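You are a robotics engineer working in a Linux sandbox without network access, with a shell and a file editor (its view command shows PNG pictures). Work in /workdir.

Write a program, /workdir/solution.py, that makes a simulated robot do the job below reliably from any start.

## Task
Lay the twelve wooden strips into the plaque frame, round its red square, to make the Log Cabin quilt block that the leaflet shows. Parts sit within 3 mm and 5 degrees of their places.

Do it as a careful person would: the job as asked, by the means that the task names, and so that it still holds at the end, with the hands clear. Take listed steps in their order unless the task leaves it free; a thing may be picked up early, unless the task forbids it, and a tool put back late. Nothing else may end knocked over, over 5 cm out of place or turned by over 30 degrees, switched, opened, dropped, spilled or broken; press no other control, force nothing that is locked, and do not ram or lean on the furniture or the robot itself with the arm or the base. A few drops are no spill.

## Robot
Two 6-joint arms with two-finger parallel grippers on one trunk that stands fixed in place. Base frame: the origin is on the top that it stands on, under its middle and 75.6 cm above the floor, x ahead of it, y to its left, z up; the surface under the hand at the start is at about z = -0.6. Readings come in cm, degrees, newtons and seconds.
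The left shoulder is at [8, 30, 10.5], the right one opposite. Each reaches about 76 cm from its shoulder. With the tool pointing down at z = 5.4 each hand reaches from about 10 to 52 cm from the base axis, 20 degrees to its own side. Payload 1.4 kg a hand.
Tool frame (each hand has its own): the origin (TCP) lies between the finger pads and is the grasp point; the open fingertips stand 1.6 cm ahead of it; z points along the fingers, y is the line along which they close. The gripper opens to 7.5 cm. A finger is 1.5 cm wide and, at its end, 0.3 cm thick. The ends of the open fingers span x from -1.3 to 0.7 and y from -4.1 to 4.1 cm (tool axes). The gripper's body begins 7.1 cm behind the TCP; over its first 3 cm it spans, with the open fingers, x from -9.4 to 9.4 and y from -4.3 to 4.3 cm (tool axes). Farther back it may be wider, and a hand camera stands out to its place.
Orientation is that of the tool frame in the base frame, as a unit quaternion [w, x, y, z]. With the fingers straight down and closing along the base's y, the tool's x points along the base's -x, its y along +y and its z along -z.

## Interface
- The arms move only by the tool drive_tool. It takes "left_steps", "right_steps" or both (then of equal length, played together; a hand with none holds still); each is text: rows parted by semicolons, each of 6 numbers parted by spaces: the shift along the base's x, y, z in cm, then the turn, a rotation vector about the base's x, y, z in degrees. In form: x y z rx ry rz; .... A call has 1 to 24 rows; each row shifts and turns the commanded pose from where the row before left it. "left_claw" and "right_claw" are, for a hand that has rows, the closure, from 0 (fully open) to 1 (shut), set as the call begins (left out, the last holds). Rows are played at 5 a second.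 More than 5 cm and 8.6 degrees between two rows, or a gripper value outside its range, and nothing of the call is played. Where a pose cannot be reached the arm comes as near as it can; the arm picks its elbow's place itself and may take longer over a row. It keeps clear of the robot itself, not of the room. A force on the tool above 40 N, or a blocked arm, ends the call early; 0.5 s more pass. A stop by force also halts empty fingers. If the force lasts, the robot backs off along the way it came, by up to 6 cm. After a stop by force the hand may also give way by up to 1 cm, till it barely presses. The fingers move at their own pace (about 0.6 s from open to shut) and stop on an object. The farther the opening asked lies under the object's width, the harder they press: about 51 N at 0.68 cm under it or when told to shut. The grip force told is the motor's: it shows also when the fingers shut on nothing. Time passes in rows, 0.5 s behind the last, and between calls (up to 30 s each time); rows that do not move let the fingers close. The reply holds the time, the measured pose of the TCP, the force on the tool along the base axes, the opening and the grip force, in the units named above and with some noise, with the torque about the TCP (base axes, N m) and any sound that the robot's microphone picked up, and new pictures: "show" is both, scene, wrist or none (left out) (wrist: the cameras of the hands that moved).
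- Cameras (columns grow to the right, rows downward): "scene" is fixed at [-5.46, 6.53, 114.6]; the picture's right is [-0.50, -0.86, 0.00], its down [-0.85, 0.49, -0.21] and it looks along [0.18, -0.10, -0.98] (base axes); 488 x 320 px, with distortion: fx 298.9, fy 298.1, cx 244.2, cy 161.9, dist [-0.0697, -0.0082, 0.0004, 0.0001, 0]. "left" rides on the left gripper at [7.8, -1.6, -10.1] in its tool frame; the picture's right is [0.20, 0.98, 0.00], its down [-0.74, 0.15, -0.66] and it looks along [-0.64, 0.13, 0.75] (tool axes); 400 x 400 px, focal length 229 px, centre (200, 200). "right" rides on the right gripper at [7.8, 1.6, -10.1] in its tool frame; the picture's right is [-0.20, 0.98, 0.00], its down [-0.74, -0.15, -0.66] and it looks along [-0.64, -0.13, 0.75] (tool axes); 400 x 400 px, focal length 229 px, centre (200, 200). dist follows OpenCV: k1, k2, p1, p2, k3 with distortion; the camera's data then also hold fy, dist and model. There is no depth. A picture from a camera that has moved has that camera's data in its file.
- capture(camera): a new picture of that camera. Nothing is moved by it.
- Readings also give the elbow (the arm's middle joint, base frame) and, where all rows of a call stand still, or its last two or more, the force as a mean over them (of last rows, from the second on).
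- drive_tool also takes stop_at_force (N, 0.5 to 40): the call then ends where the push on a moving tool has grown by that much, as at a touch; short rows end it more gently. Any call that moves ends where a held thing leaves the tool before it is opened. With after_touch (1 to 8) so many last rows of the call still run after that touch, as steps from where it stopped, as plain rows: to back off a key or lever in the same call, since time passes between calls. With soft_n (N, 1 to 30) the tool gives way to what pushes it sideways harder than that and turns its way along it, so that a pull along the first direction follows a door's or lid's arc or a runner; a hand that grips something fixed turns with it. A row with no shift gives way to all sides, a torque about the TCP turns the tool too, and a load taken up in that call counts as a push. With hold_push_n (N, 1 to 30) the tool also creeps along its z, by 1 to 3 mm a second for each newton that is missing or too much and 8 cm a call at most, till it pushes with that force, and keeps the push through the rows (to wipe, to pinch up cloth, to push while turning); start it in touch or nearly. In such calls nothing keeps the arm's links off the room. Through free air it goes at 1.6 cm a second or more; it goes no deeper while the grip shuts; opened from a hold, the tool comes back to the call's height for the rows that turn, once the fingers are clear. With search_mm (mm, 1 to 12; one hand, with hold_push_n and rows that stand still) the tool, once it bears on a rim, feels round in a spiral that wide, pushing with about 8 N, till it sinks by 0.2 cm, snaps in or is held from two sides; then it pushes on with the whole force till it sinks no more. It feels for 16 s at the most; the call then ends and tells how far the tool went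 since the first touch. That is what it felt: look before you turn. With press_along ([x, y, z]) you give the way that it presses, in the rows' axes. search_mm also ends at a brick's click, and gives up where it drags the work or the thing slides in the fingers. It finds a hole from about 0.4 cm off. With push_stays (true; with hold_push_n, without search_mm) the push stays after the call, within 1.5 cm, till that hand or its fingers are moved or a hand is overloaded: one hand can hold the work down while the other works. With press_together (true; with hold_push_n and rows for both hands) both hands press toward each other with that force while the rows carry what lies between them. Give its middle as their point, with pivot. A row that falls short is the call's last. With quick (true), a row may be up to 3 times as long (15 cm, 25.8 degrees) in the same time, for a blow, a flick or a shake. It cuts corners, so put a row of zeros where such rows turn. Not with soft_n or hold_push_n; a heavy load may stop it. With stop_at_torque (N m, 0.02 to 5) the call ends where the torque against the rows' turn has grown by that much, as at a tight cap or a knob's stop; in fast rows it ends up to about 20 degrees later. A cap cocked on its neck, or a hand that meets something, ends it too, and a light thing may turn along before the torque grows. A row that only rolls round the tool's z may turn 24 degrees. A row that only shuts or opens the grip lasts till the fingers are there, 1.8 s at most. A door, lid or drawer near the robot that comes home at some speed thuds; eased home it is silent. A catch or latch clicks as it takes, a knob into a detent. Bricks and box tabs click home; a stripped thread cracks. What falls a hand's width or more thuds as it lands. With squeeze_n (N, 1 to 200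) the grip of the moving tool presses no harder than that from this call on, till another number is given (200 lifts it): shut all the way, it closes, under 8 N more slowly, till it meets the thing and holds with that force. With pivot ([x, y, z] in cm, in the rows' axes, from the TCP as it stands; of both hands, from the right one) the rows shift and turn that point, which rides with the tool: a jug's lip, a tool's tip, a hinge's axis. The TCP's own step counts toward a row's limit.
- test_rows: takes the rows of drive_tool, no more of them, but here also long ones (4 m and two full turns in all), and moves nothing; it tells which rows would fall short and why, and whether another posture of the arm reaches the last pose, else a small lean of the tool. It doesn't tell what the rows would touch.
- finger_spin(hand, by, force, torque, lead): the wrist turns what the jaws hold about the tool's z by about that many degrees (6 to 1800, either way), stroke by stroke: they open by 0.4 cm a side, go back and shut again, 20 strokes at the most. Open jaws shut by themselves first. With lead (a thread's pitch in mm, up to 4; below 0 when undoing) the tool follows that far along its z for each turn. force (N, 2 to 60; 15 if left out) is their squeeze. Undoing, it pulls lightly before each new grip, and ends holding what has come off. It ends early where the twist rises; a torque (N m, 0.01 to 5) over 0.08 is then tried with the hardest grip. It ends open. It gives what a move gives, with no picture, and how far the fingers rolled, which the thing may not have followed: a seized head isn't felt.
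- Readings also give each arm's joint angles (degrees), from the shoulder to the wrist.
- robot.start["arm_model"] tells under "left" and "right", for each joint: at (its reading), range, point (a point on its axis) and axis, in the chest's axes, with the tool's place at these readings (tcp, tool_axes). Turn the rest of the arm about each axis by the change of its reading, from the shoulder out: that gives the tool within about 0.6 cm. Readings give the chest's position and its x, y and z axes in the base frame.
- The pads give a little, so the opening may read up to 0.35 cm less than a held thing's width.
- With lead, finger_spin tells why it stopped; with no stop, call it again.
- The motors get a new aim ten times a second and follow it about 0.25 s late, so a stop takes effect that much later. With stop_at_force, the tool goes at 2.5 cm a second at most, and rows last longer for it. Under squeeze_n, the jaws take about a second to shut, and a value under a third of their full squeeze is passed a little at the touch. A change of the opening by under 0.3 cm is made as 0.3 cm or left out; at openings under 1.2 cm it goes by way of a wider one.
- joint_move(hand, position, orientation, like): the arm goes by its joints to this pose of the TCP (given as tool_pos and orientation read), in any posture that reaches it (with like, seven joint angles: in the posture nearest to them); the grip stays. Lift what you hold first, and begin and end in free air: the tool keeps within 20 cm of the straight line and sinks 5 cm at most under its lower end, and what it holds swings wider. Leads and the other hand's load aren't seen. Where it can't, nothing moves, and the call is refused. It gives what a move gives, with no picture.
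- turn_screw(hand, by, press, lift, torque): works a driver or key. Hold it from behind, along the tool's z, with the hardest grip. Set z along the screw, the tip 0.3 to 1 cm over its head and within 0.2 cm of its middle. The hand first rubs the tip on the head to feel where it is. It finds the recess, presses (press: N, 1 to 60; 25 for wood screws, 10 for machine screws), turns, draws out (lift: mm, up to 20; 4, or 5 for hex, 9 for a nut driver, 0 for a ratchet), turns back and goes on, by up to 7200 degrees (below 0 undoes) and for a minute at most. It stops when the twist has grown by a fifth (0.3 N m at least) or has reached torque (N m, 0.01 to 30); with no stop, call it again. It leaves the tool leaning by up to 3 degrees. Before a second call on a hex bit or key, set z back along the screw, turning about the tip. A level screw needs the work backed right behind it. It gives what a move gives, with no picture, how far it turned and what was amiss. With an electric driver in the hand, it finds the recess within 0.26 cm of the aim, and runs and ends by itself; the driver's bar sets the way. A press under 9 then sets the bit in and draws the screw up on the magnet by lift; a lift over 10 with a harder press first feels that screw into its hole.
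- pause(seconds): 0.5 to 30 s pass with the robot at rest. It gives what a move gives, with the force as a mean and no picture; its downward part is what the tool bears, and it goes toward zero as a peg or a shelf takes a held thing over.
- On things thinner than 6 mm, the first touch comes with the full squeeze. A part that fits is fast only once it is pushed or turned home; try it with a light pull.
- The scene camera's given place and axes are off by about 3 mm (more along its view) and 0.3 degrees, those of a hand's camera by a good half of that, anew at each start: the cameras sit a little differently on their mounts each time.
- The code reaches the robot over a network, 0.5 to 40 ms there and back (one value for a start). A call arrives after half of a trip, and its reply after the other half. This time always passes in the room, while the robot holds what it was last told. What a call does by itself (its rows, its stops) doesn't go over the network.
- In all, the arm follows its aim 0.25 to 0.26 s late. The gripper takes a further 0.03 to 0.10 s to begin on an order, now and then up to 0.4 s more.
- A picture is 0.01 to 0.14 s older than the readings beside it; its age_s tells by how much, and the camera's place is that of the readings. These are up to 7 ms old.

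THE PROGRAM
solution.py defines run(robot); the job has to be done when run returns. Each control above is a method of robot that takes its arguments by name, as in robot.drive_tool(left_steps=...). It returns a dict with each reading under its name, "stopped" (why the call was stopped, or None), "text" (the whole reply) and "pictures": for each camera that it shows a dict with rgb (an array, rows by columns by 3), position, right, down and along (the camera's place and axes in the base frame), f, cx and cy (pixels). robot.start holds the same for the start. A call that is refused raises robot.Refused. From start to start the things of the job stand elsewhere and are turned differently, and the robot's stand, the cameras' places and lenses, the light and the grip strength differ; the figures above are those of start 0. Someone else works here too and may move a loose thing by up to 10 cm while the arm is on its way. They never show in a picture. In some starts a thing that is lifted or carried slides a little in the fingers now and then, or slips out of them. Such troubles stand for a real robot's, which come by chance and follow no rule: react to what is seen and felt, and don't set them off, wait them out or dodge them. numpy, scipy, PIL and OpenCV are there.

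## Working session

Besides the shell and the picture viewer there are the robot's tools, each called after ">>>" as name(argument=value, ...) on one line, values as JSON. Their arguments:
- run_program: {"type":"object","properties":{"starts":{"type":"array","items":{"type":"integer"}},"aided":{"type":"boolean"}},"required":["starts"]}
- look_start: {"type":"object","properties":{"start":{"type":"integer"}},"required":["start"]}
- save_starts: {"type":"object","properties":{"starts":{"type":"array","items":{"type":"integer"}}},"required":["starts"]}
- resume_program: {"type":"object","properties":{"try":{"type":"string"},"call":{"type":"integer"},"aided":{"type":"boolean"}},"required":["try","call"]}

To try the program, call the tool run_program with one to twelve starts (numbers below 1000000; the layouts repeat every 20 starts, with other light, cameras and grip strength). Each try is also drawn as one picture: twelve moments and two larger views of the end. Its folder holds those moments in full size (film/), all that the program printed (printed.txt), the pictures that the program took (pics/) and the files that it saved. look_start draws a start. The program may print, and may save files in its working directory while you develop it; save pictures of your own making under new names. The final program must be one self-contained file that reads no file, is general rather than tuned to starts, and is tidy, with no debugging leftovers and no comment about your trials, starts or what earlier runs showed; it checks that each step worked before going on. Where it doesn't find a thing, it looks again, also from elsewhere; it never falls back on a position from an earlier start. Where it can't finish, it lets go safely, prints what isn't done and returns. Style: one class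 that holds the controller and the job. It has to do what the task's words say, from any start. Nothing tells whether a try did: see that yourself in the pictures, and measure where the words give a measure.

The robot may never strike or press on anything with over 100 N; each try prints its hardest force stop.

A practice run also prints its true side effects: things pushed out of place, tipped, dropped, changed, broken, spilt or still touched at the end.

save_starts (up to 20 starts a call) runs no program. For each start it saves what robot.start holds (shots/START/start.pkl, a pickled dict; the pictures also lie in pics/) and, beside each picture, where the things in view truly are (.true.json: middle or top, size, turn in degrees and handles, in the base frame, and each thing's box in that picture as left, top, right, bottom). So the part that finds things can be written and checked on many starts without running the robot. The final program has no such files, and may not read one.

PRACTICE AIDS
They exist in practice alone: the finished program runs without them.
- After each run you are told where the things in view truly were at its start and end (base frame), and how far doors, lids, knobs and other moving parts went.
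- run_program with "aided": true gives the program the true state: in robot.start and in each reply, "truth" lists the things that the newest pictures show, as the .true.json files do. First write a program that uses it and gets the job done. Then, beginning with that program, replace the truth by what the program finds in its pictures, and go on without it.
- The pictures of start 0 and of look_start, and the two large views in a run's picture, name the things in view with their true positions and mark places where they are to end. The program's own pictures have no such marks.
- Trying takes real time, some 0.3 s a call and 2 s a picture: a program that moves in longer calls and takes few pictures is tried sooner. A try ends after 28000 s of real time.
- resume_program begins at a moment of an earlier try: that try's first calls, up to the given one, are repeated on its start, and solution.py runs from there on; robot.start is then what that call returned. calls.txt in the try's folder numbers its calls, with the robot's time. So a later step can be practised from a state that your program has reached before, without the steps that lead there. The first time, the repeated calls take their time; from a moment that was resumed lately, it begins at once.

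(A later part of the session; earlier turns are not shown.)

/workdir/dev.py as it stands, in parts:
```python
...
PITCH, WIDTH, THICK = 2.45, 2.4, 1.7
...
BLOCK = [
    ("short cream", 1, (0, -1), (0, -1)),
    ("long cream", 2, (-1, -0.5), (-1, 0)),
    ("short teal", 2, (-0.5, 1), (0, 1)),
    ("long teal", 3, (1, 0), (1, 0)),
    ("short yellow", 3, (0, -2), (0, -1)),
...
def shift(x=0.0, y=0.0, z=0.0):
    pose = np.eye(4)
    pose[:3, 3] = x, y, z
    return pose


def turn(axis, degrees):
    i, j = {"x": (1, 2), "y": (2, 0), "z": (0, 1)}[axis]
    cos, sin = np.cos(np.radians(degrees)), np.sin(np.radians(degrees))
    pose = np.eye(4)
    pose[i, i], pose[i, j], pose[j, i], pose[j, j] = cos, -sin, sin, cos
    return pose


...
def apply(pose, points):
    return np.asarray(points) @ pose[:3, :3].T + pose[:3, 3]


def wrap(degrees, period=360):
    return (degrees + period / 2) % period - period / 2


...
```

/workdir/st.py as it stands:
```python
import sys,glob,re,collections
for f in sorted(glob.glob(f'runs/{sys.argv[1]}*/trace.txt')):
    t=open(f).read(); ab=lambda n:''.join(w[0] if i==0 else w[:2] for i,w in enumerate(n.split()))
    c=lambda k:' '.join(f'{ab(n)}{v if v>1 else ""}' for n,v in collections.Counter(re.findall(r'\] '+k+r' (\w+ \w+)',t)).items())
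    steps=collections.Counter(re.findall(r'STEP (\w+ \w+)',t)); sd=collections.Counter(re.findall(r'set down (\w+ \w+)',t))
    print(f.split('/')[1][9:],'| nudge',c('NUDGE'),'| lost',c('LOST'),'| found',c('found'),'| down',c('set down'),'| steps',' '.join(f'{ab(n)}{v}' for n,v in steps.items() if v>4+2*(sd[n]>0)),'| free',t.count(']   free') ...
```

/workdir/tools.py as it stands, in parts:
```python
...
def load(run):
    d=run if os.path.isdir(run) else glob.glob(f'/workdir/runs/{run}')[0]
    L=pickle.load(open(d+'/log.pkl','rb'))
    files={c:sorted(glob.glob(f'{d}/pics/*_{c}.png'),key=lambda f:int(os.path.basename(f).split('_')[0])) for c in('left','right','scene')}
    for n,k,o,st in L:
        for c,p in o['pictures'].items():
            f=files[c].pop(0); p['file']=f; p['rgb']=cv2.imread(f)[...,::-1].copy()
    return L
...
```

>>> run_program(starts=[74,75,76,77,78,79,80,82], aided=true)

```text
start 74: the program ran to its end; ended at 1037 s after 820 calls; force stops 0; side effects: none; picture: runs/015_start74/film.png
truly, at the start (base frame, cm): plaque frame middle [31.9, -18.2, 1.6], turned -85.0 degrees; short cream strip middle [21.1, -4.0, 1.4], turned -146.0 degrees; long cream strip middle [40.0, -51.8, 1.2], turned 172.0 degrees; short teal strip middle [11.3, 12.5, 0.8], turned -147.0 degrees; long teal strip middle [23.0, -51.1, 1.5], turned 46.0 degrees; short yellow strip middle [43.5, -35.3, 1.6], turned 0.0 degrees; long yellow strip middle [42.1, 5.7, 1.6], turned 0.0 degrees; short blue strip middle [26.4, -35.4, 1.6], turned 0.0 degrees; long blue strip middle [41.0, -41.3, 1.6], turned 0.0 degrees; short orange strip middle [27.5, 5.7, 1.6], turned 0.0 degrees; long orange strip middle [39.8, -47.3, 1.6], turned 0.0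 degrees; short purple strip middle [40.1, -2.6, 1.6], turned -1.0 degrees; long purple strip middle [37.9, 13.3, 1.6], turned -6.0 degrees; doll quilt middle [43.9, 28.6, 2.0], its own corners [[41.3, 32.2, 0.0], [34.9, 19.0, 1.2], [50.0, 19.8, 0.0], [45.4, 37.5, 0.5]], 28% lying open; second strip board middle [34.3, -41.3, 0.3], turned -90.0 degrees; log cabin leaflet middle [59.5, -20.3, 13.2], turned -91.0 degrees
truly, at the end (base frame, cm): plaque frame middle [31.9, -18.2, 1.6], turned -85.0 degrees; short cream strip middle [32.1, -20.6, 2.4], turned -175.0 degrees; long cream strip middle [29.6, -19.6, 2.4], turned -85.0 degrees; short teal strip middle [30.5, -15.9, 2.4], turned 5.0 degrees; long teal strip middle [34.3, -18.0, 2.4], turned 95.0 degrees; short yellow strip middle [32.3, -23.0, 2.4], turned 5.0 degrees; long yellow strip middle [27.2, -19.8, 2.4], turned -86.0 degrees; short blue strip middle [30.3, -13.4, 2.4], turned 5.0 degrees; long blue strip middle [36.7, -17.8, 2.4], turned 95.0 degrees; short orange strip middle [32.4, -25.5, 2.4], turned 4.0 degrees; long orange strip middle [24.7, -20.0, 2.4], turned 94.0 degrees; short purple strip middle [30.1, -11.0, 2.4], turned 4.0 degrees; long purple strip middle [39.1, -17.6, 2.4], turned -86.0 degrees; second strip board middle [34.3, -41.3, 0.3], turned -90.0 degrees; doll quilt middle [43.9, 28.6, 2.0], its own corners [[41.3, 32.2, 0.0], [34.9, 19.0, 1.2], [50.0, 19.8, 0.0], [45.4, 37.5, 0.5]], 28% lying open; first strip board middle [34.2, 5.7, 0.3], turned -90.0 degrees
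All twelve strips are in their places.

start 75: the program ran to its end; ended at 1566 s after 1202 calls; force stops 0; side effects: none; picture: runs/015_start75/film.png
truly, at the start (base frame, cm): plaque frame middle [26.6, -21.2, 1.1], turned -91.0 degrees; short cream strip middle [15.0, -4.7, 0.6], turned 2.0 degrees; long cream strip middle [22.4, -46.1, 1.1], turned 137.0 degrees; short teal strip middle [8.9, 2.9, 0.3], turned 44.0 degrees; long teal strip middle [0.6, -48.2, 0.3], turned -3.0 degrees; short yellow strip middle [34.4, -36.5, 0.7], turned -173.0 degrees; long yellow strip middle [38.6, -0.1, 1.1], turned -3.0 degrees; short blue strip middle [20.8, -40.3, 1.1], turned -3.0 degrees; long blue strip middle [35.1, -47.0, 1.1], turned -3.0 degrees; short orange strip middle [23.9, 0.6, 1.1], turned -3.0 degrees; long orange strip middle [34.2, -58.2, 0.9], turned 128.0 degrees; short purple strip middle [33.1, -5.5, 1.1], turned 164.0 degrees; long purple strip middle [35.2, 6.0, 1.1], turned -3.0 degrees; doll quilt middle [41.6, 22.7, 1.5], its own corners [[39.1, 26.4, -0.5], [32.0, 13.5, 0.7], [47.2, 13.5, -0.5], [43.5, 31.5, -0.1]], 28% lying open; second strip board middle [28.4, -46.7, -0.2], turned -93.0 degrees; first strip board middle [30.6, 0.2, -0.2], turned -93.0 degrees
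truly, at the end (base frame, cm): plaque frame middle [26.7, -21.2, 1.1], turned -91.0 degrees; short cream strip middle [26.7, -23.6, 1.9], turned 89.0 degrees; long cream strip middle [24.3, -22.3, 1.9], turned 89.0 degrees; short teal strip middle [25.6, -18.7, 1.9], turned -1.0 degrees; long teal strip middle [29.1, -21.2, 1.9], turned -91.0 degrees; short yellow strip middle [26.6, -26.0, 1.9], turned 179.0 degrees; long yellow strip middle [21.8, -22.3, 1.9], turned 89.0 degrees; short blue strip middle [25.6, -16.3, 1.9], turned -1.0 degrees; long blue strip middle [31.5, -21.4, 1.9], turned 89.0 degrees; short orange strip middle [26.5, -28.6, 1.9], turned -1.0 degrees; long orange strip middle [19.3, -22.3, 1.9], turned -91.0 degrees; short purple strip middle [25.6, -13.9, 1.9], turned -2.0 degrees; long purple strip middle [34.0, -21.3, 1.9], turned 89.0 degrees; second strip board middle [28.4, -46.7, -0.2], turned -93.0 degrees; doll quilt middle [41.6, 22.7, 1.5], its own corners [[39.1, 26.4, -0.5], [32.0, 13.5, 0.7], [47.2, 13.5, -0.5], [43.5, 31.5, -0.1]], 28% lying open; log cabin leaflet middle [55.0, -24.4, 12.7], turned -93.0 degrees
All twelve strips are in their places.

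start 76: the program ran to its end; ended at 1254 s after 980 calls; force stops 0; side effects: none; picture: runs/015_start76/film.png
truly, at the start (base frame, cm): plaque frame middle [34.0, -11.0, 1.1], turned 19.0 degrees; short cream strip middle [26.2, 5.2, 1.1], turned 170.0 degrees; long cream strip middle [32.2, -37.5, 1.1], turned -44.0 degrees; short teal strip middle [22.8, 20.7, 1.1], turned -10.0 degrees; long teal strip middle [23.8, -45.0, 0.8], turned -148.0 degrees; short yellow strip middle [46.5, -26.9, 1.1], turned 5.0 degrees; long yellow strip middle [41.6, 13.9, 1.1], turned 5.0 degrees; short blue strip middle [29.5, -28.4, 1.1], turned 5.0 degrees; long blue strip middle [42.2, -32.9, 1.1], turned 169.0 degrees; short orange strip middle [27.0, 12.5, 1.1], turned 5.0 degrees; long orange strip middle [43.9, -39.1, 1.1], turned 5.0 degrees; short purple strip middle [39.7, 7.7, 1.1], turned 5.0 degrees; long purple strip middle [37.4, 19.5, 1.1], turned 5.0 degrees; doll quilt middle [41.5, 36.9, 1.5], its own corners [[38.5, 40.2, -0.5], [33.2, 26.5, 0.7], [48.2, 28.6, -0.5], [42.1, 45.8, -0.1]], 28% lying open; second strip board middle [37.9, -33.7, -0.2], turned -85.0 degrees; first strip board middle [33.7, 13.1, -0.2], turned -85.0 degrees
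truly, at the end (base frame, cm): plaque frame middle [34.0, -11.0, 1.1], turned 19.0 degrees; short cream strip middle [34.8, -13.3, 1.9], turned 109.0 degrees; long cream strip middle [32.1, -13.0, 1.9], turned 109.0 degrees; short teal strip middle [32.1, -9.1, 1.9], turned -161.0 degrees; long teal strip middle [36.3, -10.3, 1.9], turned 109.0 degrees; short yellow strip middle [35.6, -15.8, 1.9], turned 19.0 degrees; long yellow strip middle [29.8, -13.9, 1.9], turned -71.0 degrees; short blue strip middle [31.2, -6.9, 1.9], turned 19.0 degrees; long blue strip middle [38.6, -9.5, 1.9], turned 109.0 degrees; short orange strip middle [36.3, -18.0, 1.9], turned 19.0 degrees; long orange strip middle [27.5, -14.6, 1.9], turned 109.0 degrees; short purple strip middle [30.4, -4.6, 1.9], turned 19.0 degrees; long purple strip middle [40.9, -8.7, 1.9], turned -71.0 degrees; second strip board middle [37.9, -33.7, -0.2], turned -85.0 degrees; doll quilt middle [41.5, 36.9, 1.5], its own corners [[38.5, 40.2, -0.5], [33.2, 26.5, 0.7], [48.2, 28.6, -0.5], [42.1, 45.8, -0.1]], 28% lying open; first strip board middle [33.7, 13.1, -0.2], turned -85.0 degrees
All twelve strips are in their places.

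start 77: the program ran to its end; ended at 939 s after 720 calls; force stops 0; side effects: none; picture: runs/015_start77/film.png
truly, at the start (base frame, cm): plaque frame middle [29.5, -14.9, 0.8], turned 170.0 degrees; short cream strip middle [26.1, 0.5, 0.8], turned -64.0 degrees; long cream strip middle [33.1, -48.2, 0.4], turned -180.0 degrees; short teal strip middle [11.5, 13.0, 0.0], turned 116.0 degrees; short yellow strip middle [44.4, -32.0, 0.8], turned 0.0 degrees; long yellow strip middle [43.1, 9.0, 0.8], turned 0.0 degrees; short blue strip middle [27.3, -32.1, 0.8], turned 0.0 degrees; long blue strip middle [41.9, -38.1, 0.8], turned 0.0 degrees; short orange strip middle [28.5, 8.9, 0.8], turned 0.0 degrees; long orange strip middle [40.7, -44.1, 0.8], turned 0.0 degrees; short purple strip middle [40.6, 2.9, 0.8], turned 0.0 degrees; long purple strip middle [39.4, 14.9, 0.8], turned 0.0 degrees; doll quilt middle [45.0, 31.9, 1.2], its own corners [[42.3, 35.5, -0.8], [35.9, 22.2, 0.4], [51.0, 23.0, -0.8], [46.4, 40.8, -0.4]], 28% lying open; second strip board middle [35.2, -38.1, -0.5], turned -90.0 degrees; first strip board middle [35.2, 8.9, -0.5], turned -90.0 degrees; log cabin leaflet middle [60.7, -14.5, 12.4], turned -90.0 degrees
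truly, at the end (base frame, cm): plaque frame middle [29.5, -14.9, 0.8], turned 170.0 degrees; short cream strip middle [29.1, -17.2, 1.6], turned -100.0 degrees; long cream strip middle [26.9, -15.6, 1.6], turned -100.0 degrees; short teal strip middle [28.8, -12.3, 1.6], turned -10.0 degrees; long teal strip middle [31.9, -15.3, 1.6], turned 79.0 degrees; short yellow strip middle [28.6, -19.7, 1.6], turned -10.0 degrees; long yellow strip middle [24.5, -15.2, 1.6], turned -101.0 degrees; short blue strip middle [29.1, -9.9, 1.6], turned -10.0 degrees; long blue strip middle [34.2, -15.8, 1.6], turned 79.0 degrees; short orange strip middle [28.2, -22.1, 1.6], turned -10.0 degrees; long orange strip middle [22.1, -14.8, 1.6], turned 80.0 degrees; short purple strip middle [29.5, -7.4, 1.6], turned 169.0 degrees; long purple strip middle [36.7, -16.2, 1.6], turned -100.0 degrees; second strip board middle [35.2, -38.1, -0.5], turned -90.0 degrees; doll quilt middle [45.0, 31.9, 1.2], its own corners [[42.3, 35.5, -0.8], [35.9, 22.2, 0.4], [51.0, 23.0, -0.8], [46.4, 40.8, -0.4]], 28% lying open; first strip board middle [35.2, 8.9, -0.5], turned -90.0 degrees
All twelve strips are in their places.

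start 78: the program ran to its end; ended at 1088 s after 843 calls; force stops 0; side effects: none; picture: runs/015_start78/film.png
truly, at the start (base frame, cm): plaque frame middle [31.5, -15.4, 0.8], turned -84.0 degrees; short cream strip middle [26.3, 2.9, 0.8], turned 98.0 degrees; long cream strip middle [24.3, -37.8, 0.8], turned -3.0 degrees; short teal strip middle [14.2, 20.7, 0.0], turned -127.0 degrees; short yellow strip middle [44.1, -32.7, 0.8], turned -3.0 degrees; long yellow strip middle [44.8, 8.3, 0.8], turned -3.0 degrees; short blue strip middle [27.1, -32.0, 0.8], turned -3.0 degrees; long blue strip middle [37.9, -39.7, 0.8], turned -177.0 degrees; short orange strip middle [31.3, 4.8, 0.8], turned 77.0 degrees; long orange strip middle [39.9, -44.6, 0.8], turned -3.0 degrees; short purple strip middle [42.1, 2.4, 0.8], turned -3.0 degrees; long purple strip middle [41.4, 14.4, 0.8], turned -3.0 degrees; doll quilt middle [47.8, 31.1, 1.2], its own corners [[45.3, 34.8, -0.8], [38.2, 21.9, 0.4], [53.4, 21.9, -0.8], [49.6, 39.9, -0.3]], 28% lying open; second strip board middle [34.7, -38.3, -0.5], turned -93.0 degrees; first strip board middle [36.9, 8.6, -0.5], turned -93.0 degrees; log cabin leaflet middle [61.2, -16.0, 12.4], turned -93.0 degrees
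truly, at the end (base frame, cm): plaque frame middle [31.5, -15.4, 0.8], turned -84.0 degrees; short cream strip middle [31.8, -17.8, 1.6], turned 6.0 degrees; long cream strip middle [29.2, -16.9, 1.6], turned 96.0 degrees; short teal strip middle [30.1, -13.2, 1.6], turned -174.0 degrees; long teal strip middle [33.9, -15.2, 1.6], turned 96.0 degrees; short yellow strip middle [32.0, -20.3, 1.6], turned 6.0 degrees; long yellow strip middle [26.8, -17.2, 1.6], turned -84.0 degrees; short blue strip middle [29.8, -10.8, 1.6], turned 6.0 degrees; long blue strip middle [36.3, -15.0, 1.6], turned -84.0 degrees; short orange strip middle [32.2, -22.8, 1.6], turned 6.0 degrees; long orange strip middle [24.3, -17.4, 1.6], turned 96.0 degrees; short purple strip middle [29.5, -8.4, 1.6], turned -174.0 degrees; long purple strip middle [38.7, -14.8, 1.6], turned -84.0 degrees; second strip board middle [34.7, -38.3, -0.5], turned -93.0 degrees; doll quilt middle [47.8, 31.1, 1.2], its own corners [[45.3, 34.8, -0.8], [38.2, 21.9, 0.4], [53.4, 21.9, -0.8], [49.6, 39.9, -0.3]], 28% lying open; first strip board middle [36.9, 8.6, -0.5], turned -93.0 degrees
All twelve strips are in their places.

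start 79: the program ran to its end; ended at 1014 s after 792 calls; force stops 0; side effects: none; picture: runs/015_start79/film.png
truly, at the start (base frame, cm): plaque frame middle [32.9, -17.8, 1.2], turned -86.0 degrees; short cream strip middle [19.8, -4.4, 0.9], turned 172.0 degrees; long cream strip middle [32.3, -43.3, 1.2], turned 175.0 degrees; short teal strip middle [17.7, 12.7, 0.9], turned -81.0 degrees; long teal strip middle [11.3, -46.0, 0.4], turned 101.0 degrees; short yellow strip middle [44.4, -35.1, 1.2], turned 4.0 degrees; long yellow strip middle [40.1, 4.9, 1.2], turned -2.0 degrees; short blue strip middle [26.1, -34.6, 1.2], turned -9.0 degrees; long blue strip middle [42.4, -41.2, 1.2], turned 4.0 degrees; short orange strip middle [25.5, 5.3, 1.2], turned -2.0 degrees; long orange strip middle [42.7, -50.8, 1.1], turned 152.0 degrees; short purple strip middle [37.5, -1.0, 1.2], turned -2.0 degrees; long purple strip middle [36.6, 11.0, 1.2], turned -2.0 degrees; doll quilt middle [40.6, 28.8, 1.6], its own corners [[37.6, 32.2, -0.4], [32.2, 18.5, 0.9], [47.2, 20.3, -0.3], [41.4, 37.7, 0.1]], 28% lying open; second strip board middle [35.7, -41.7, 0.0], turned -86.0 degrees; log cabin leaflet middle [59.4, -16.4, 12.8], turned -86.0 degrees
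truly, at the end (base frame, cm): plaque frame middle [32.9, -17.8, 1.2], turned -86.0 degrees; short cream strip middle [33.1, -20.2, 2.0], turned 5.0 degrees; long cream strip middle [30.6, -19.2, 2.0], turned -86.0 degrees; short teal strip middle [31.5, -15.5, 2.0], turned -176.0 degrees; long teal strip middle [35.3, -17.7, 2.0], turned 94.0 degrees; short yellow strip middle [33.3, -22.7, 2.0], turned 4.0 degrees; long yellow strip middle [28.2, -19.5, 2.0], turned 94.0 degrees; short blue strip middle [31.3, -13.1, 2.0], turned 5.0 degrees; long blue strip middle [37.8, -17.5, 2.0], turned 95.0 degrees; short orange strip middle [33.5, -25.1, 2.0], turned 5.0 degrees; long orange strip middle [25.7, -19.6, 2.0], turned -85.0 degrees; short purple strip middle [31.0, -10.6, 2.0], turned 4.0 degrees; long purple strip middle [40.2, -17.2, 2.0], turned 95.0 degrees; second strip board middle [35.7, -41.7, 0.0], turned -86.0 degrees; doll quilt middle [40.6, 28.8, 1.6], its own corners [[37.6, 32.2, -0.4], [32.2, 18.5, 0.9], [47.2, 20.3, -0.3], [41.4, 37.7, 0.1]], 28% lying open; first strip board middle [32.2, 5.2, 0.0], turned -92.0 degrees
All twelve strips are in their places.

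start 80: the program ran to its end; ended at 1065 s after 786 calls; force stops 0; side effects: none; picture: runs/015_start80/film.png
truly, at the start (base frame, cm): plaque frame middle [23.7, -18.2, 1.4], turned -94.0 degrees; short cream strip middle [21.9, 9.0, 1.4], turned -21.0 degrees; long cream strip middle [17.4, -43.2, 1.4], turned -126.0 degrees; short teal strip middle [2.5, 9.8, 0.6], turned 32.0 degrees; long teal strip middle [-2.3, -49.2, 0.6], turned 83.0 degrees; short yellow strip middle [34.8, -33.9, 1.1], turned -171.0 degrees; long yellow strip middle [36.7, 2.7, 1.4], turned -6.0 degrees; short blue strip middle [16.9, -36.5, 1.4], turned -6.0 degrees; long blue strip middle [30.8, -43.9, 1.4], turned -6.0 degrees; short orange strip middle [22.2, 4.2, 1.4], turned -6.0 degrees; long orange strip middle [30.2, -51.7, 1.4], turned 0.0 degrees; short purple strip middle [33.7, -3.0, 1.4], turned -6.0 degrees; long purple strip middle [33.7, 9.1, 1.4], turned -6.0 degrees; doll quilt middle [40.9, 25.3, 1.8], its own corners [[38.6, 29.2, -0.2], [30.9, 16.7, 1.0], [46.0, 15.9, -0.2], [43.3, 34.0, 0.3]], 28% lying open; second strip board middle [24.2, -43.3, 0.1], turned -96.0 degrees; first strip board middle [28.8, 3.5, 0.1], turned -96.0 degrees
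truly, at the end (base frame, cm): plaque frame middle [23.7, -18.2, 1.4], turned -94.0 degrees; short cream strip middle [23.5, -20.6, 2.2], turned 176.0 degrees; long cream strip middle [21.2, -19.2, 2.2], turned 86.0 degrees; short teal strip middle [22.7, -15.7, 2.2], turned 176.0 degrees; long teal strip middle [26.1, -18.4, 2.2], turned -94.0 degrees; short yellow strip middle [23.3, -23.1, 2.2], turned 175.0 degrees; long yellow strip middle [18.7, -19.1, 2.2], turned 85.0 degrees; short blue strip middle [22.8, -13.3, 2.2], turned -5.0 degrees; long blue strip middle [28.5, -18.6, 2.2], turned 86.0 degrees; short orange strip middle [23.0, -25.5, 2.2], turned -5.0 degrees; long orange strip middle [16.2, -18.9, 2.2], turned -95.0 degrees; short purple strip middle [22.9, -10.8, 2.2], turned -5.0 degrees; long purple strip middle [31.0, -18.7, 2.2], turned 86.0 degrees; second strip board middle [24.2, -43.3, 0.1], turned -96.0 degrees; doll quilt middle [40.9, 25.3, 1.8], its own corners [[38.6, 29.2, -0.2], [30.9, 16.7, 1.0], [46.0, 15.9, -0.2], [43.3, 34.0, 0.3]], 28% lying open; log cabin leaflet middle [54.4, -20.9, 13.0], turned -91.0 degrees
All twelve strips are in their places.

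start 82: the program ran to its end; ended at 1341 s after 1071 calls; force stops 0; side effects: none; picture: runs/015_start82/film.png
truly, at the start (base frame, cm): plaque frame middle [34.0, -15.3, 1.5], turned -84.0 degrees; short cream strip middle [29.5, 2.3, 1.5], turned -135.0 degrees; long cream strip middle [27.8, -41.8, 1.5], turned 119.0 degrees; short teal strip middle [14.1, 18.9, 0.7], turned 104.0 degrees; short yellow strip middle [47.3, -32.5, 1.5], turned 13.0 degrees; long yellow strip middle [41.9, 8.1, 1.5], turned 7.0 degrees; short blue strip middle [35.4, -30.4, 1.1], turned -163.0 degrees; long blue strip middle [46.2, -38.9, 1.5], turned 13.0 degrees; short orange strip middle [27.4, 6.3, 1.5], turned 7.0 degrees; long orange strip middle [43.7, -50.5, 1.3], turned 46.0 degrees; short purple strip middle [40.2, 1.8, 1.5], turned 7.0 degrees; long purple strip middle [40.7, 12.9, 1.5], turned -180.0 degrees; doll quilt middle [41.0, 31.1, 1.9], its own corners [[37.9, 34.3, -0.1], [33.2, 20.4, 1.2], [48.1, 23.0, 0.0], [41.4, 40.1, 0.4]], 28% lying open; second strip board middle [39.6, -40.3, 0.3], turned -77.0 degrees; first strip board middle [34.0, 7.1, 0.3], turned -83.0 degrees; log cabin leaflet middle [62.2, -13.1, 13.1], turned -83.0 degrees
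truly, at the end (base frame, cm): 
All twelve strips are in their places.
```

```bash
cd /workdir; cat > end.py <<'E'
import pickle,glob,sys,numpy as np
from dev import *
for d in sorted(glob.glob(f'runs/{sys.argv[1]}*')):
    T={}
    for n,k,o,st in pickle.load(open(d+'/log.pkl','rb')): T.update({t['name']:t for t in o.get('truth',[])})
    f=T['plaque frame']; F=shift(*f['centre'])@turn('z',wrap(f['yaw'],90)); E=[]
    for n,c,m,o in BLOCK:
        t=T[n+' strip']; e=apply(inv(F),t['centre'])-(*PITCH*np.array(m),.8); E.append((norm(e),abs(wrap(t['yaw']-f['yaw'],90)),abs(wrap(t['tilt'],180)),n))
    print(d[5:],'worst mm %.1f %s'%(10*max(E)[0],max(E)[3]),'yaw',max(e[1] for e in E),'tilt',max(e[2] for e in E))
E
python3 end.py 015; python3 end.py 014; python3 end.py 012; python3 st.py 015 | cut -c1-260
```

```text
015_start74 worst mm 1.4 short orange yaw 1.0 tilt 0.0
015_start75 worst mm 1.5 long blue yaw 1.0 tilt 0.0
015_start76 worst mm 1.7 short yellow yaw 0.0 tilt 0.0
015_start77 worst mm 1.3 long blue yaw 1.0 tilt 0.0
015_start78 worst mm 2.0 long purple yaw 0.0 tilt 0.0
015_start79 worst mm 1.7 short purple yaw 1.0 tilt 0.0
015_start80 worst mm 1.9 short orange yaw 1.0 tilt 0.0
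015_start82 worst mm 4.0 long purple yaw 0.0 tilt 7.0
014_start61 worst mm 6.1 long purple yaw 0.0 tilt 7.0
014_start63 worst mm 344.8 short orange yaw 13.0 tilt 90.0
014_start64 worst mm 1.4 long yellow yaw 0.0 tilt 0.0
014_start67 worst mm 1.1 long blue yaw 1.0 tilt 0.0
014_start72 worst mm 319.2 short orange yaw 21.0 tilt 90.0
014_start73 worst mm 328.2 long orange yaw 28.0 tilt 17.0
012_start40 worst mm 1.9 short orange yaw 1.0 tilt 0.0
012_start42 worst mm 1.7 short orange yaw 1.0 tilt 0.0
012_start43 worst mm 1.7 short purple yaw 0.0 tilt 0.0
012_start45 worst mm 1.6 long blue yaw 1.0 tilt 0.0
012_start47 worst mm 1.3 long yellow yaw 0.0 tilt 0.0
012_start48 worst mm 2.0 short purple yaw 0.0 tilt 0.0
012_start49 worst mm 1.7 long orange yaw 1.0 tilt 0.0
012_start50 worst mm 326.5 long purple yaw 34.0 tilt 89.0
012_start54 worst mm 1.5 short yellow yaw 1.0 tilt 0.0
012_start55 worst mm 1.3 short yellow yaw 0.0 tilt 0.0
012_start56 worst mm 1.8 short orange yaw 0.0 tilt 0.0
012_start58 worst mm 2.1 short yellow yaw 1.0 tilt 0.0
74 | nudge sbl | lost ste lte sye lye sbl sor spu | found ste lte sye lye sbl sor spu | down ste lte sye lye sbl spu | steps scr6 lcr7 ste12 lte11 sye10 lye9 sbl9 sor7 spu8 | free 0 !! 0 ref 1
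75 | nudge ste lbl2 | lost scr lcr ste2 lte sye sbl sor spu lpu2 | found scr lcr ste2 lte sye sbl sor spu lpu2 | down scr3 lcr ste3 lte sye sbl sor2 lye spu lpu | steps scr16 lcr11 ste17 lte11 sye11 lye11 sbl10 lbl5 sor12 spu8 lpu10 | free 1 !! 0 ref 0
76 | nudge ste lte2 sye lbl2 | lost lcr ste lte sye sbl lbl sor lpu | found lcr ste lte sye sbl lbl sor lpu | down lcr ste2 lte sye lye sbl lbl sor lpu2 | steps scr7 lcr11 ste13 lte11 sye11 lye8 sbl10 lbl10 sor9 lpu10 | free 0 !! 0 ref 0
77 | nudge scr2 lcr lbl spu | lost lte spu lpu2 | found lte spu lpu2 | down lte lye spu2 lpu2 | steps lte8 spu11 lpu11 | free 0 !! 2 ref 0
78 | nudge scr lcr lye sye lbl lor spu lpu | lost scr lbl lor spu | found scr lbl lor spu | down scr ste lye lbl lor spu lpu | steps scr8 lye7 sbl6 lbl10 sor5 lor9 spu8 | free 1 !! 0 ref 2
79 | nudge scr2 lte sbl lbl | lost scr lcr lte sye lbl | found scr lcr lte sye lbl | down scr lcr lte sye lbl lpu | steps scr11 lcr10 ste5 lte10 sye9 lbl8 | free 0 !! 0 ref 1
80 | nudge scr2 lte lye sbl lbl2 sor lor | lost scr lcr2 ste sor lor | found scr lcr2 ste sor lor | down scr lcr ste sor lor | steps scr10 lcr11 ste8 lye5 sbl5 lbl5 sor9 lor8 | free 0 !! 391 ref 0
82 | nudge lcr ste lte sbl spu | lost scr lcr ste lte lye3 sbl2 lbl sor lpu2 | found scr lcr ste lte lye3 sbl2 lbl sor lpu2 | down scr lcr ste lte lye2 sbl lbl sor lpu2 | steps scr13 lcr10 ste9 lte8 lye15 sbl10 lbl10 sor9 lpu12 | free 1 !! 2 ref 3
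```

>>> look_start(start=17)

```text
time_s: 0.0
left_tool_pos: [39.65, 29.66, 10.99]
left_orientation: [-0.014, 0.0, 1.0, -0.003]
left_wrist_force: [0.9, -0.2, 0.9]
left_torque: [0.0, -0.02, 0.02]
left_finger_gap: 7.51
left_grasp_force: 0.1
left_joint angles: [0.4, 25.9, 0.0, 76.5, 79.3, 89.7, 0.4]
left_elbow: [19.48, 29.9, 34.3]
right_tool_pos: [39.74, -29.66, 11.79]
right_orientation: [-0.018, 0.0, 1.0, 0.003]
right_wrist_force: [-0.3, 0.2, -0.7]
right_torque: [0.01, 0.04, 0.0]
right_finger_gap: 7.51
right_grasp_force: 0.0
right_joint angles: [0.4, 26.6, 0.0, 73.6, 81.8, 89.7, 0.4]
right_elbow: [19.79, -29.9, 34.11]
chest position: [-0.02, 0.01, 10.51]
chest axes: [[1.0, 0.0, 0.0], [0.0, 1.0, 0.0], [0.0, 0.0, 1.0]]
pictures: runs/016_start17/pics/000_scene.png, runs/016_start17/pics/000_right.png, runs/016_start17/pics/000_left.png
```

```bash
cd /workdir && python3 - <<'E'
import pickle
for r in ('015_start82','014_start61'):
    L=pickle.load(open(f'runs/{r}/log.pkl','rb'))
    last=max(i for i,(n,k,o,st) in enumerate(L) if any(t['name']=='long purple strip' for t in o.get('truth',[])))
    print(r,len(L),last)
    for i in range(last-3,min(len(L),last+8)):
        n,k,o,st=L[i]; print(i,n,{a:b for a,b in k.items() if 'steps' not in a},len(o.get('truth',[])),o.get('right_finger_gap'),o.get('time_s'),[(t['centre'],t['tilt']) for t in o.get('truth',[]) if t['name']=='long purple strip'])
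    print(sum(len(o.get('truth',[])) for n,k,o,st in L[last+1:]))
E
grep '!!' runs/015_start80/trace.txt | cut -c1-200 | awk 'NR<4||NR%100==0'; grep -h '!!' runs/015_start{77,82}/trace.txt | cut -c1-250
```

```text
015_start82 1072 1029
1026 drive_tool {} 16 2.26 1279.3 [([36.6, -12.8, 2.9], 4)]
1027 drive_tool {} 16 2.26 1281.0 [([36.7, -13.5, 2.9], 4)]
1028 drive_tool {} 16 2.26 1282.1 [([36.7, -13.5, 2.7], 7)]
1029 drive_tool {'squeeze_n': 3, 'right_claw': 1.0} 16 2.38 1283.2 [([36.7, -13.5, 2.7], 7)]
1030 drive_tool {'right_claw': 0.536} 0 3.47 1284.5 []
1031 drive_tool {'squeeze_n': 200} 0 3.47 1286.0 []
1032 test_rows {} 0 None None []
1033 drive_tool {'right_claw': 1.0} 0 0.0 1290.4 []
1034 capture {'camera': 'right'} 0 None None []
1035 test_rows {} 0 None None []
1036 drive_tool {'right_claw': 1.0} 0 0.0 1294.8 []
0
014_start61 897 854
851 drive_tool {} 16 2.3 1072.3 [([30.7, -15.5, 3.2], 177)]
852 drive_tool {} 16 2.3 1073.5 [([30.8, -15.7, 3.2], 174)]
853 drive_tool {} 16 2.3 1074.4 [([30.8, -15.7, 3.1], 174)]
854 drive_tool {'squeeze_n': 3, 'right_claw': 1.0} 16 2.38 1075.5 [([30.7, -15.7, 2.9], 173)]
855 drive_tool {'right_claw': 0.536} 0 3.47 1076.8 []
856 drive_tool {'squeeze_n': 200} 0 3.47 1078.3 []
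857 test_rows {} 0 None None []
858 drive_tool {'right_claw': 1.0} 0 0.0 1082.2 []
859 capture {'camera': 'right'} 0 None None []
860 test_rows {} 0 None None []
861 drive_tool {'right_claw': 1.0} 0 0.0 1085.8 []
0
[c131 p52]   !! {'the right forearm leant on something, up to 5 N': ''}
[c133 p53]   !! {'stopped': 'stopped in row 3 (right hand): the arm was blocked (forearm on something outside); the commanded pose is now the measured one', 'the right forearm leant on something, up t
[c134 p53]   !! {'stops so far': 1}
[c295 p90]   !! {'stops so far': 1}
[c457 p128]   !! {'stops so far': 1}
[c626 p167]   !! {'stops so far': 1}
[c486 p131]   !! {'stopped': 'stopped in row 9 (right hand): the held thing left the tool; the commanded pose is now the measured one', 'stopped in row 9 (right hand)': 'the held thing left the tool; the commanded pose is now the measured one'}
[c593 p153]   !! {'stopped': 'stopped in row 5 (left hand): the held thing left the tool; the commanded pose is now the measured one', 'stopped in row 5 (left hand)': 'the held thing left the tool; the commanded pose is now the measured one'}
[c625 p171]   !! {'stopped': 'stopped in row 7 (right hand): the held thing left the tool; the commanded pose is now the measured one', 'stopped in row 7 (right hand)': 'the held thing left the tool; the commanded pose is now the measured one'}
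[c677 p184]   !! {'stopped': 'stopped in row 5 (right hand): the held thing left the tool; the commanded pose is now the measured one', 'stopped in row 5 (right hand)': 'the held thing left the tool; the commanded pose is now the measured one'}
```

View /workdir/runs/016_start17/pics/000_scene.png

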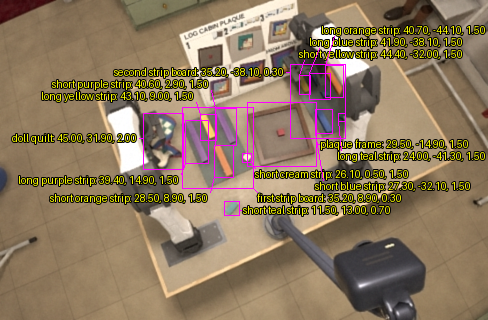

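```bash
cd /workdir && python3 - <<'E'
import pickle,glob,cv2,numpy as np,os
ims=[]
for r in ('015_start82','014_start61'):
    F=sorted(glob.glob(f'runs/{r}/pics/*_right.png'),key=lambda f:int(os.path.basename(f).split('_')[0]))
    ims.append(np.hstack([cv2.imread(F[i]) for i in(-12,-9,-2,-1)]))
cv2.imwrite('v/a.png',np.vstack(ims))
L=pickle.load(open(f'runs/015_start82/log.pkl','rb'))
for t in L[1029][2]['truth']: print(t)
L=pickle.load(open(f'runs/014_start61/log.pkl','rb'))
for t in L[854][2]['truth'][:13]: print(t['name'],t['centre'],t['yaw'],t['tilt'])
E
grep -v settle runs/015_start80/trace.txt | sed -n '/^\[c11[0-9]/,/^\[c140/p' | grep -v "stops so far': 1}$" | sed 's/  */ /g' | cut -c1-330 | head -30
```

```text
{'name': 'plaque frame', 'centre': [29.4, -14.1, 1.5], 'size': [20.8, 20.8, 3.3], 'yaw': -85.0, 'tilt': 0, 'foot_top_z': [-0.1, 3.2]}
{'name': 'short cream strip', 'centre': [29.6, -16.5, 2.3], 'size': [2.4, 2.4, 1.7], 'yaw': 95.0, 'tilt': 180, 'foot_top_z': [1.5, 3.2]}
{'name': 'long cream strip', 'centre': [27.1, -15.6, 2.3], 'size': [4.8, 2.4, 1.7], 'yaw': 95.0, 'tilt': 180, 'foot_top_z': [1.5, 3.2]}
{'name': 'short teal strip', 'centre': [28.0, -11.9, 2.3], 'size': [4.8, 2.4, 1.7], 'yaw': 5.0, 'tilt': 180, 'foot_top_z': [1.5, 3.2]}
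{'name': 'long teal strip', 'centre': [31.8, -14.0, 2.3], 'size': [7.3, 2.4, 1.7], 'yaw': -85.0, 'tilt': 0, 'foot_top_z': [1.5, 3.2]}
{'name': 'short yellow strip', 'centre': [29.9, -19.0, 2.3], 'size': [7.3, 2.4, 1.7], 'yaw': 5.0, 'tilt': 0, 'foot_top_z': [1.5, 3.2]}
{'name': 'long yellow strip', 'centre': [24.7, -15.9, 2.3], 'size': [9.8, 2.4, 1.7], 'yaw': -85.0, 'tilt': 0, 'foot_top_z': [1.5, 3.2]}
{'name': 'short blue strip', 'centre': [27.7, -9.5, 2.3], 'size': [9.8, 2.4, 1.7], 'yaw': -175.0, 'tilt': 0, 'foot_top_z': [1.5, 3.2]}
{'name': 'long blue strip', 'centre': [34.2, -13.8, 2.3], 'size': [12.2, 2.4, 1.7], 'yaw': 95.0, 'tilt': 0, 'foot_top_z': [1.5, 3.2]}
{'name': 'short orange strip', 'centre': [30.1, -21.5, 2.3], 'size': [12.2, 2.4, 1.7], 'yaw': 5.0, 'tilt': 0, 'foot_top_z': [1.5, 3.2]}
{'name': 'long orange strip', 'centre': [22.2, -16.1, 2.3], 'size': [14.6, 2.4, 1.7], 'yaw': 95.0, 'tilt': 0, 'foot_top_z': [1.5, 3.2]}
{'name': 'short purple strip', 'centre': [27.4, -7.1, 2.3], 'size': [14.6, 2.4, 1.7], 'yaw': 5.0, 'tilt': 0, 'foot_top_z': [1.5, 3.2]}
{'name': 'long purple strip', 'centre': [36.7, -13.5, 2.7], 'size': [17.1, 2.4, 1.7], 'yaw': 95.0, 'tilt': 7, 'foot_top_z': [1.4, 3.9]}
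{'name': 'first strip board', 'centre': [34.0, 7.1, 0.3], 'size': [18.0, 27.0, 0.8], 'yaw': -83.0, 'tilt': 0, 'foot_top_z': [-0.1, 0.7]}
{'name': 'doll quilt', 'centre': [41.0, 31.1, 1.9], 'corners': [[52.9, 23.0, 0.8], [48.3, 39.7, -0.1], [31.1, 35.3, 2.4], [33.2, 20.4, 1.2]], 'top_z': 6.1, 'own_corners': [[37.9, 34.3, -0.1], [33.2, 20.4, 1.2], [48.1, 23.0, 0.0], [41.4, 40.1, 0.4]], 'lies_open': 0.28}
{'name': 'log cabin leaflet', 'centre': [62.2, -13.1, 13.1], 'size': [42.0, 19.3, 26.5], 'yaw': -83.0, 'tilt': 0, 'foot_top_z': [-0.1, 26.4]}
plaque frame [23.5, -14.2, 1.5] -11.0 0
short cream strip [23.1, -16.6, 2.3] 79.0 180
long cream strip [21.0, -14.9, 2.3] 79.0 0
short teal strip [22.9, -11.6, 2.3] -11.0 180
long teal strip [25.9, -14.7, 2.3] -101.0 0
short yellow strip [22.6, -19.0, 2.3] -11.0 0
long yellow strip [18.6, -14.5, 2.3] 79.0 0
short blue strip [23.3, -9.2, 2.3] -11.0 0
long blue strip [28.3, -15.2, 2.3] 79.0 0
short orange strip [22.1, -21.4, 2.3] 169.0 0
short purple strip [23.7, -6.8, 2.3] 169.0 0
long purple strip [30.7, -15.7, 2.9] -101.0 173
first strip board [35.7, 9.6, 0.3] -95.0 0
[c110 p47] held short cream 1 0.94 0.94 38 [ 0.03 0. 0.07 -0.02 -1.26 0. ] [-0.19 0. 1.75] 2.29
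[c110 p47] STEP short cream right
[c113 p47] TESTDROP short cream <[27.2, -23.6, 2.5] y-166.0 t90>
[c113 p47] LOST short cream [ 26.87 -25.75 5.89] <[27.2, -23.6, 2.5] y-166.0 t90>
[c113 p47] STEP short cream lost
[c117 p49] found short cream [ 27.04 -23.63 2.7 ] <[27.2, -23.6, 2.5] y-166.0 t90>
[c117 p49] STEP short cream loose
[c118 p49] grip short cream right [0. 3.7 7.5] [ 15.69 -0.4 122.71 56.3 89.02 1.51]
[c120 p50] track short cream 0.90 0.90 49 2 [-0.07 0.02 -0.14 -1.19 0.82 -1.17] [ 26.97 -23.61 2.56] 89.95 <[27.2, -23.6, 2.5] y-166.0 t90>
[c121 p50] grip short cream right [0.7 3.7 7.5] [ 16.26 0.71 122.11 56.89 89.97 3.23]
[c123 p51] track short cream 0.92 0.92 56 2 [-0.09 -0.02 -0.01 -0.19 -0.44 0.31] [ 26.87 -23.63 2.55] 89.77 <[27.2, -23.6, 2.5] y-166.0 t90>
[c124 p51] grip short cream right [0.29 3.7 7.5 ] [ 16.53 0.12 122.66 56.55 90.27 3.19]
[c127 p51] closed short cream 1.58 [-0.03 0. 0.08 -0.06 -0.16 -0.14] [-0.1, 0.6, -0.8]
[c129 p52] held short cream 1 0.87 0.91 32 [-0.03 0. 0.06 -0. -0.39 0.01] [-0.06 0. 2.2 ] 1.58
[c129 p52] STEP short cream right
[c130 p52] set down short cream [ 38.95 -16.69 2.43] [ 0.9 30.81 103.12 45.4 40. 1.08]
[c131 p52] !! {'the right forearm leant on something, up to 5 N': ''}
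[c132 p53] held short cream 0.15 0.79 0.83 37 [-0. -0. 0. -0.03 -0.03 -0.02] [-0.06 -0. 2.2 ] 1.58
[c133 p53] !! {'stopped': 'stopped in row 3 (right hand): the arm was blocked (forearm on something outside); the commanded pose is now the measured one', 'the right forearm leant on something, up to 16 N': '', 'stops so far': 1, 'stopped in row 3 (right hand)': 'the arm was blocked (forearm on something outside); the commanded 
[c133 p53] let go [ 0.95 0.37 4.46 -0.28 -3.8 0.38] [-0.4, -0.2, 0.0]
[c136 p53] STEP short cream loose
[c137 p53] grip short cream right [2. 4.4 7.5] [ 41.78 36.49 78.09 74.46 135.47 39.14]
[c139 p54] track short cream 0.86 0.86 71 2 [ 0.62 6.69 -4.64 40.49 -0.39 -9.45] [40.57 -7.94 0.83] 0.31 <[40.8, -8.0, 0.6] y170.0 t0>
[c140 p54] grip short cream right [5. 4.4 7.5] [31.53 32.56 84.29 55.5 96.92 42.05]
```

View /workdir/v/a.png

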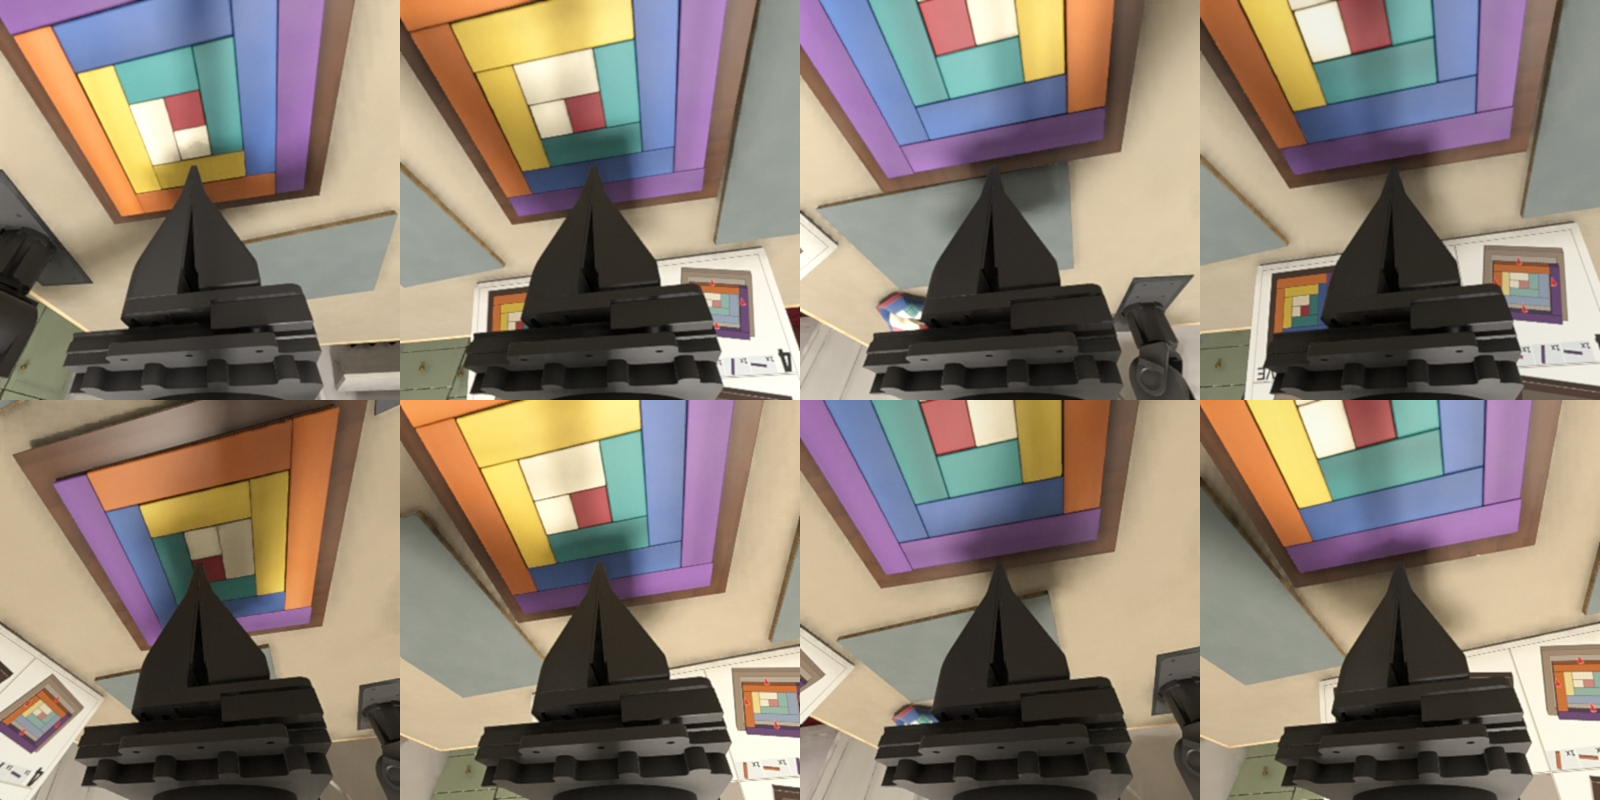

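```bash
cd /workdir && cat > q2.py <<'E'
import pickle,glob,sys,os,numpy as np
from dev import *
for d in sorted(glob.glob(f'runs/01[1245]*')):
    L=pickle.load(open(d+'/log.pkl','rb')); T={}; T0={}; mv=[]; empty=[]
    for i,(n,k,o,st) in enumerate(L):
        if n=='drive_tool' and not o.get('truth'): empty.append(i)
        for t in o.get('truth',[]):
            T0.setdefault(t['name'],t)
            if t['name']=='plaque frame' and t['name'] in T and norm(np.subtract(t['centre'],T[t['name']]['centre']))>.25: mv.append((i,round(float(norm(np.subtract(t['centre'],T[t['name']]['centre']))),1),o.get('right_tool_pos',[0]*3)[2]))
            T[t['name']]=t
    f=lambda T:''.join('.|v'[round(T[n+' strip']['tilt']/90)] for n,*_ in BLOCK)
    print(d[5:],f(T0),f(T),T0['plaque frame']['yaw'],T['plaque frame']['yaw'],mv,empty[:1],len(empty))
E
python3 q2.py
```

```text
011_start1 ............ ............ -9.0 -9.0 [] [] 0
011_start11 ............ ............ -95.0 -95.0 [] [] 0
011_start12 ............ ............ -80.0 -80.0 [] [] 0
011_start13 ............ ............ -83.0 -83.0 [] [] 0
011_start17 ............ ............ 170.0 170.0 [] [] 0
011_start19 ............ ............ -86.0 -86.0 [] [] 0
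011_start4 ............ ............ -91.0 -92.0 [(100, 8.9, 9.43)] [] 0
011_start6 ............ ............ -94.0 -94.0 [] [] 0
012_start40 ............ ............ -94.0 -94.0 [] [] 0
012_start42 ............ ............ -84.0 -84.0 [] [] 0
012_start43 ............ ............ 179.0 179.0 [] [] 0
012_start45 ............ ............ -87.0 -87.0 [] [] 0
012_start47 ............ ............ -91.0 -91.0 [] [] 0
012_start48 ............ ............ -88.0 -88.0 [] [] 0
012_start49 ............ ............ -86.0 -86.0 [] [] 0
012_start50 ............ ...........| -88.0 -88.0 [] [] 0
012_start54 ............ ............ -85.0 -85.0 [] [] 0
012_start55 |........... ............ -91.0 -91.0 [] [] 0
012_start56 ............ ............ 19.0 19.0 [] [] 0
012_start58 ............ ............ -84.0 -84.0 [] [] 0
014_start61 ............ v.v........v -9.0 -11.0 [(820, 2.4, 7.04)] [162] 67
014_start63 ............ .......|.... 179.0 -178.0 [(96, 5.0, 8.17)] [] 0
014_start64 ............ ............ -91.0 -91.0 [] [] 0
014_start67 ............ v..v.......v -91.0 -91.0 [] [110] 36
014_start72 ............ v....|...... -80.0 -80.0 [] [163] 4
014_start73 ............ ............ -83.0 -83.0 [] [] 0
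015_start74 ............ ....v....... -85.0 -85.0 [] [590] 22
015_start75 |........... v..v.v..v... -91.0 -91.0 [] [192] 68
015_start76 ............ ...v...v.... 19.0 19.0 [] [334] 50
015_start77 ............ ...........v 170.0 170.0 [] [638] 10
015_start78 ............ .........v.. -84.0 -84.0 [] [] 0
015_start79 ............ vv.......... -86.0 -86.0 [] [163] 42
015_start80 ............ ............ -94.0 -94.0 [] [] 0
015_start82 ............ vvv......... -84.0 -85.0 [(98, 4.8, 8.74)] [170] 71
```

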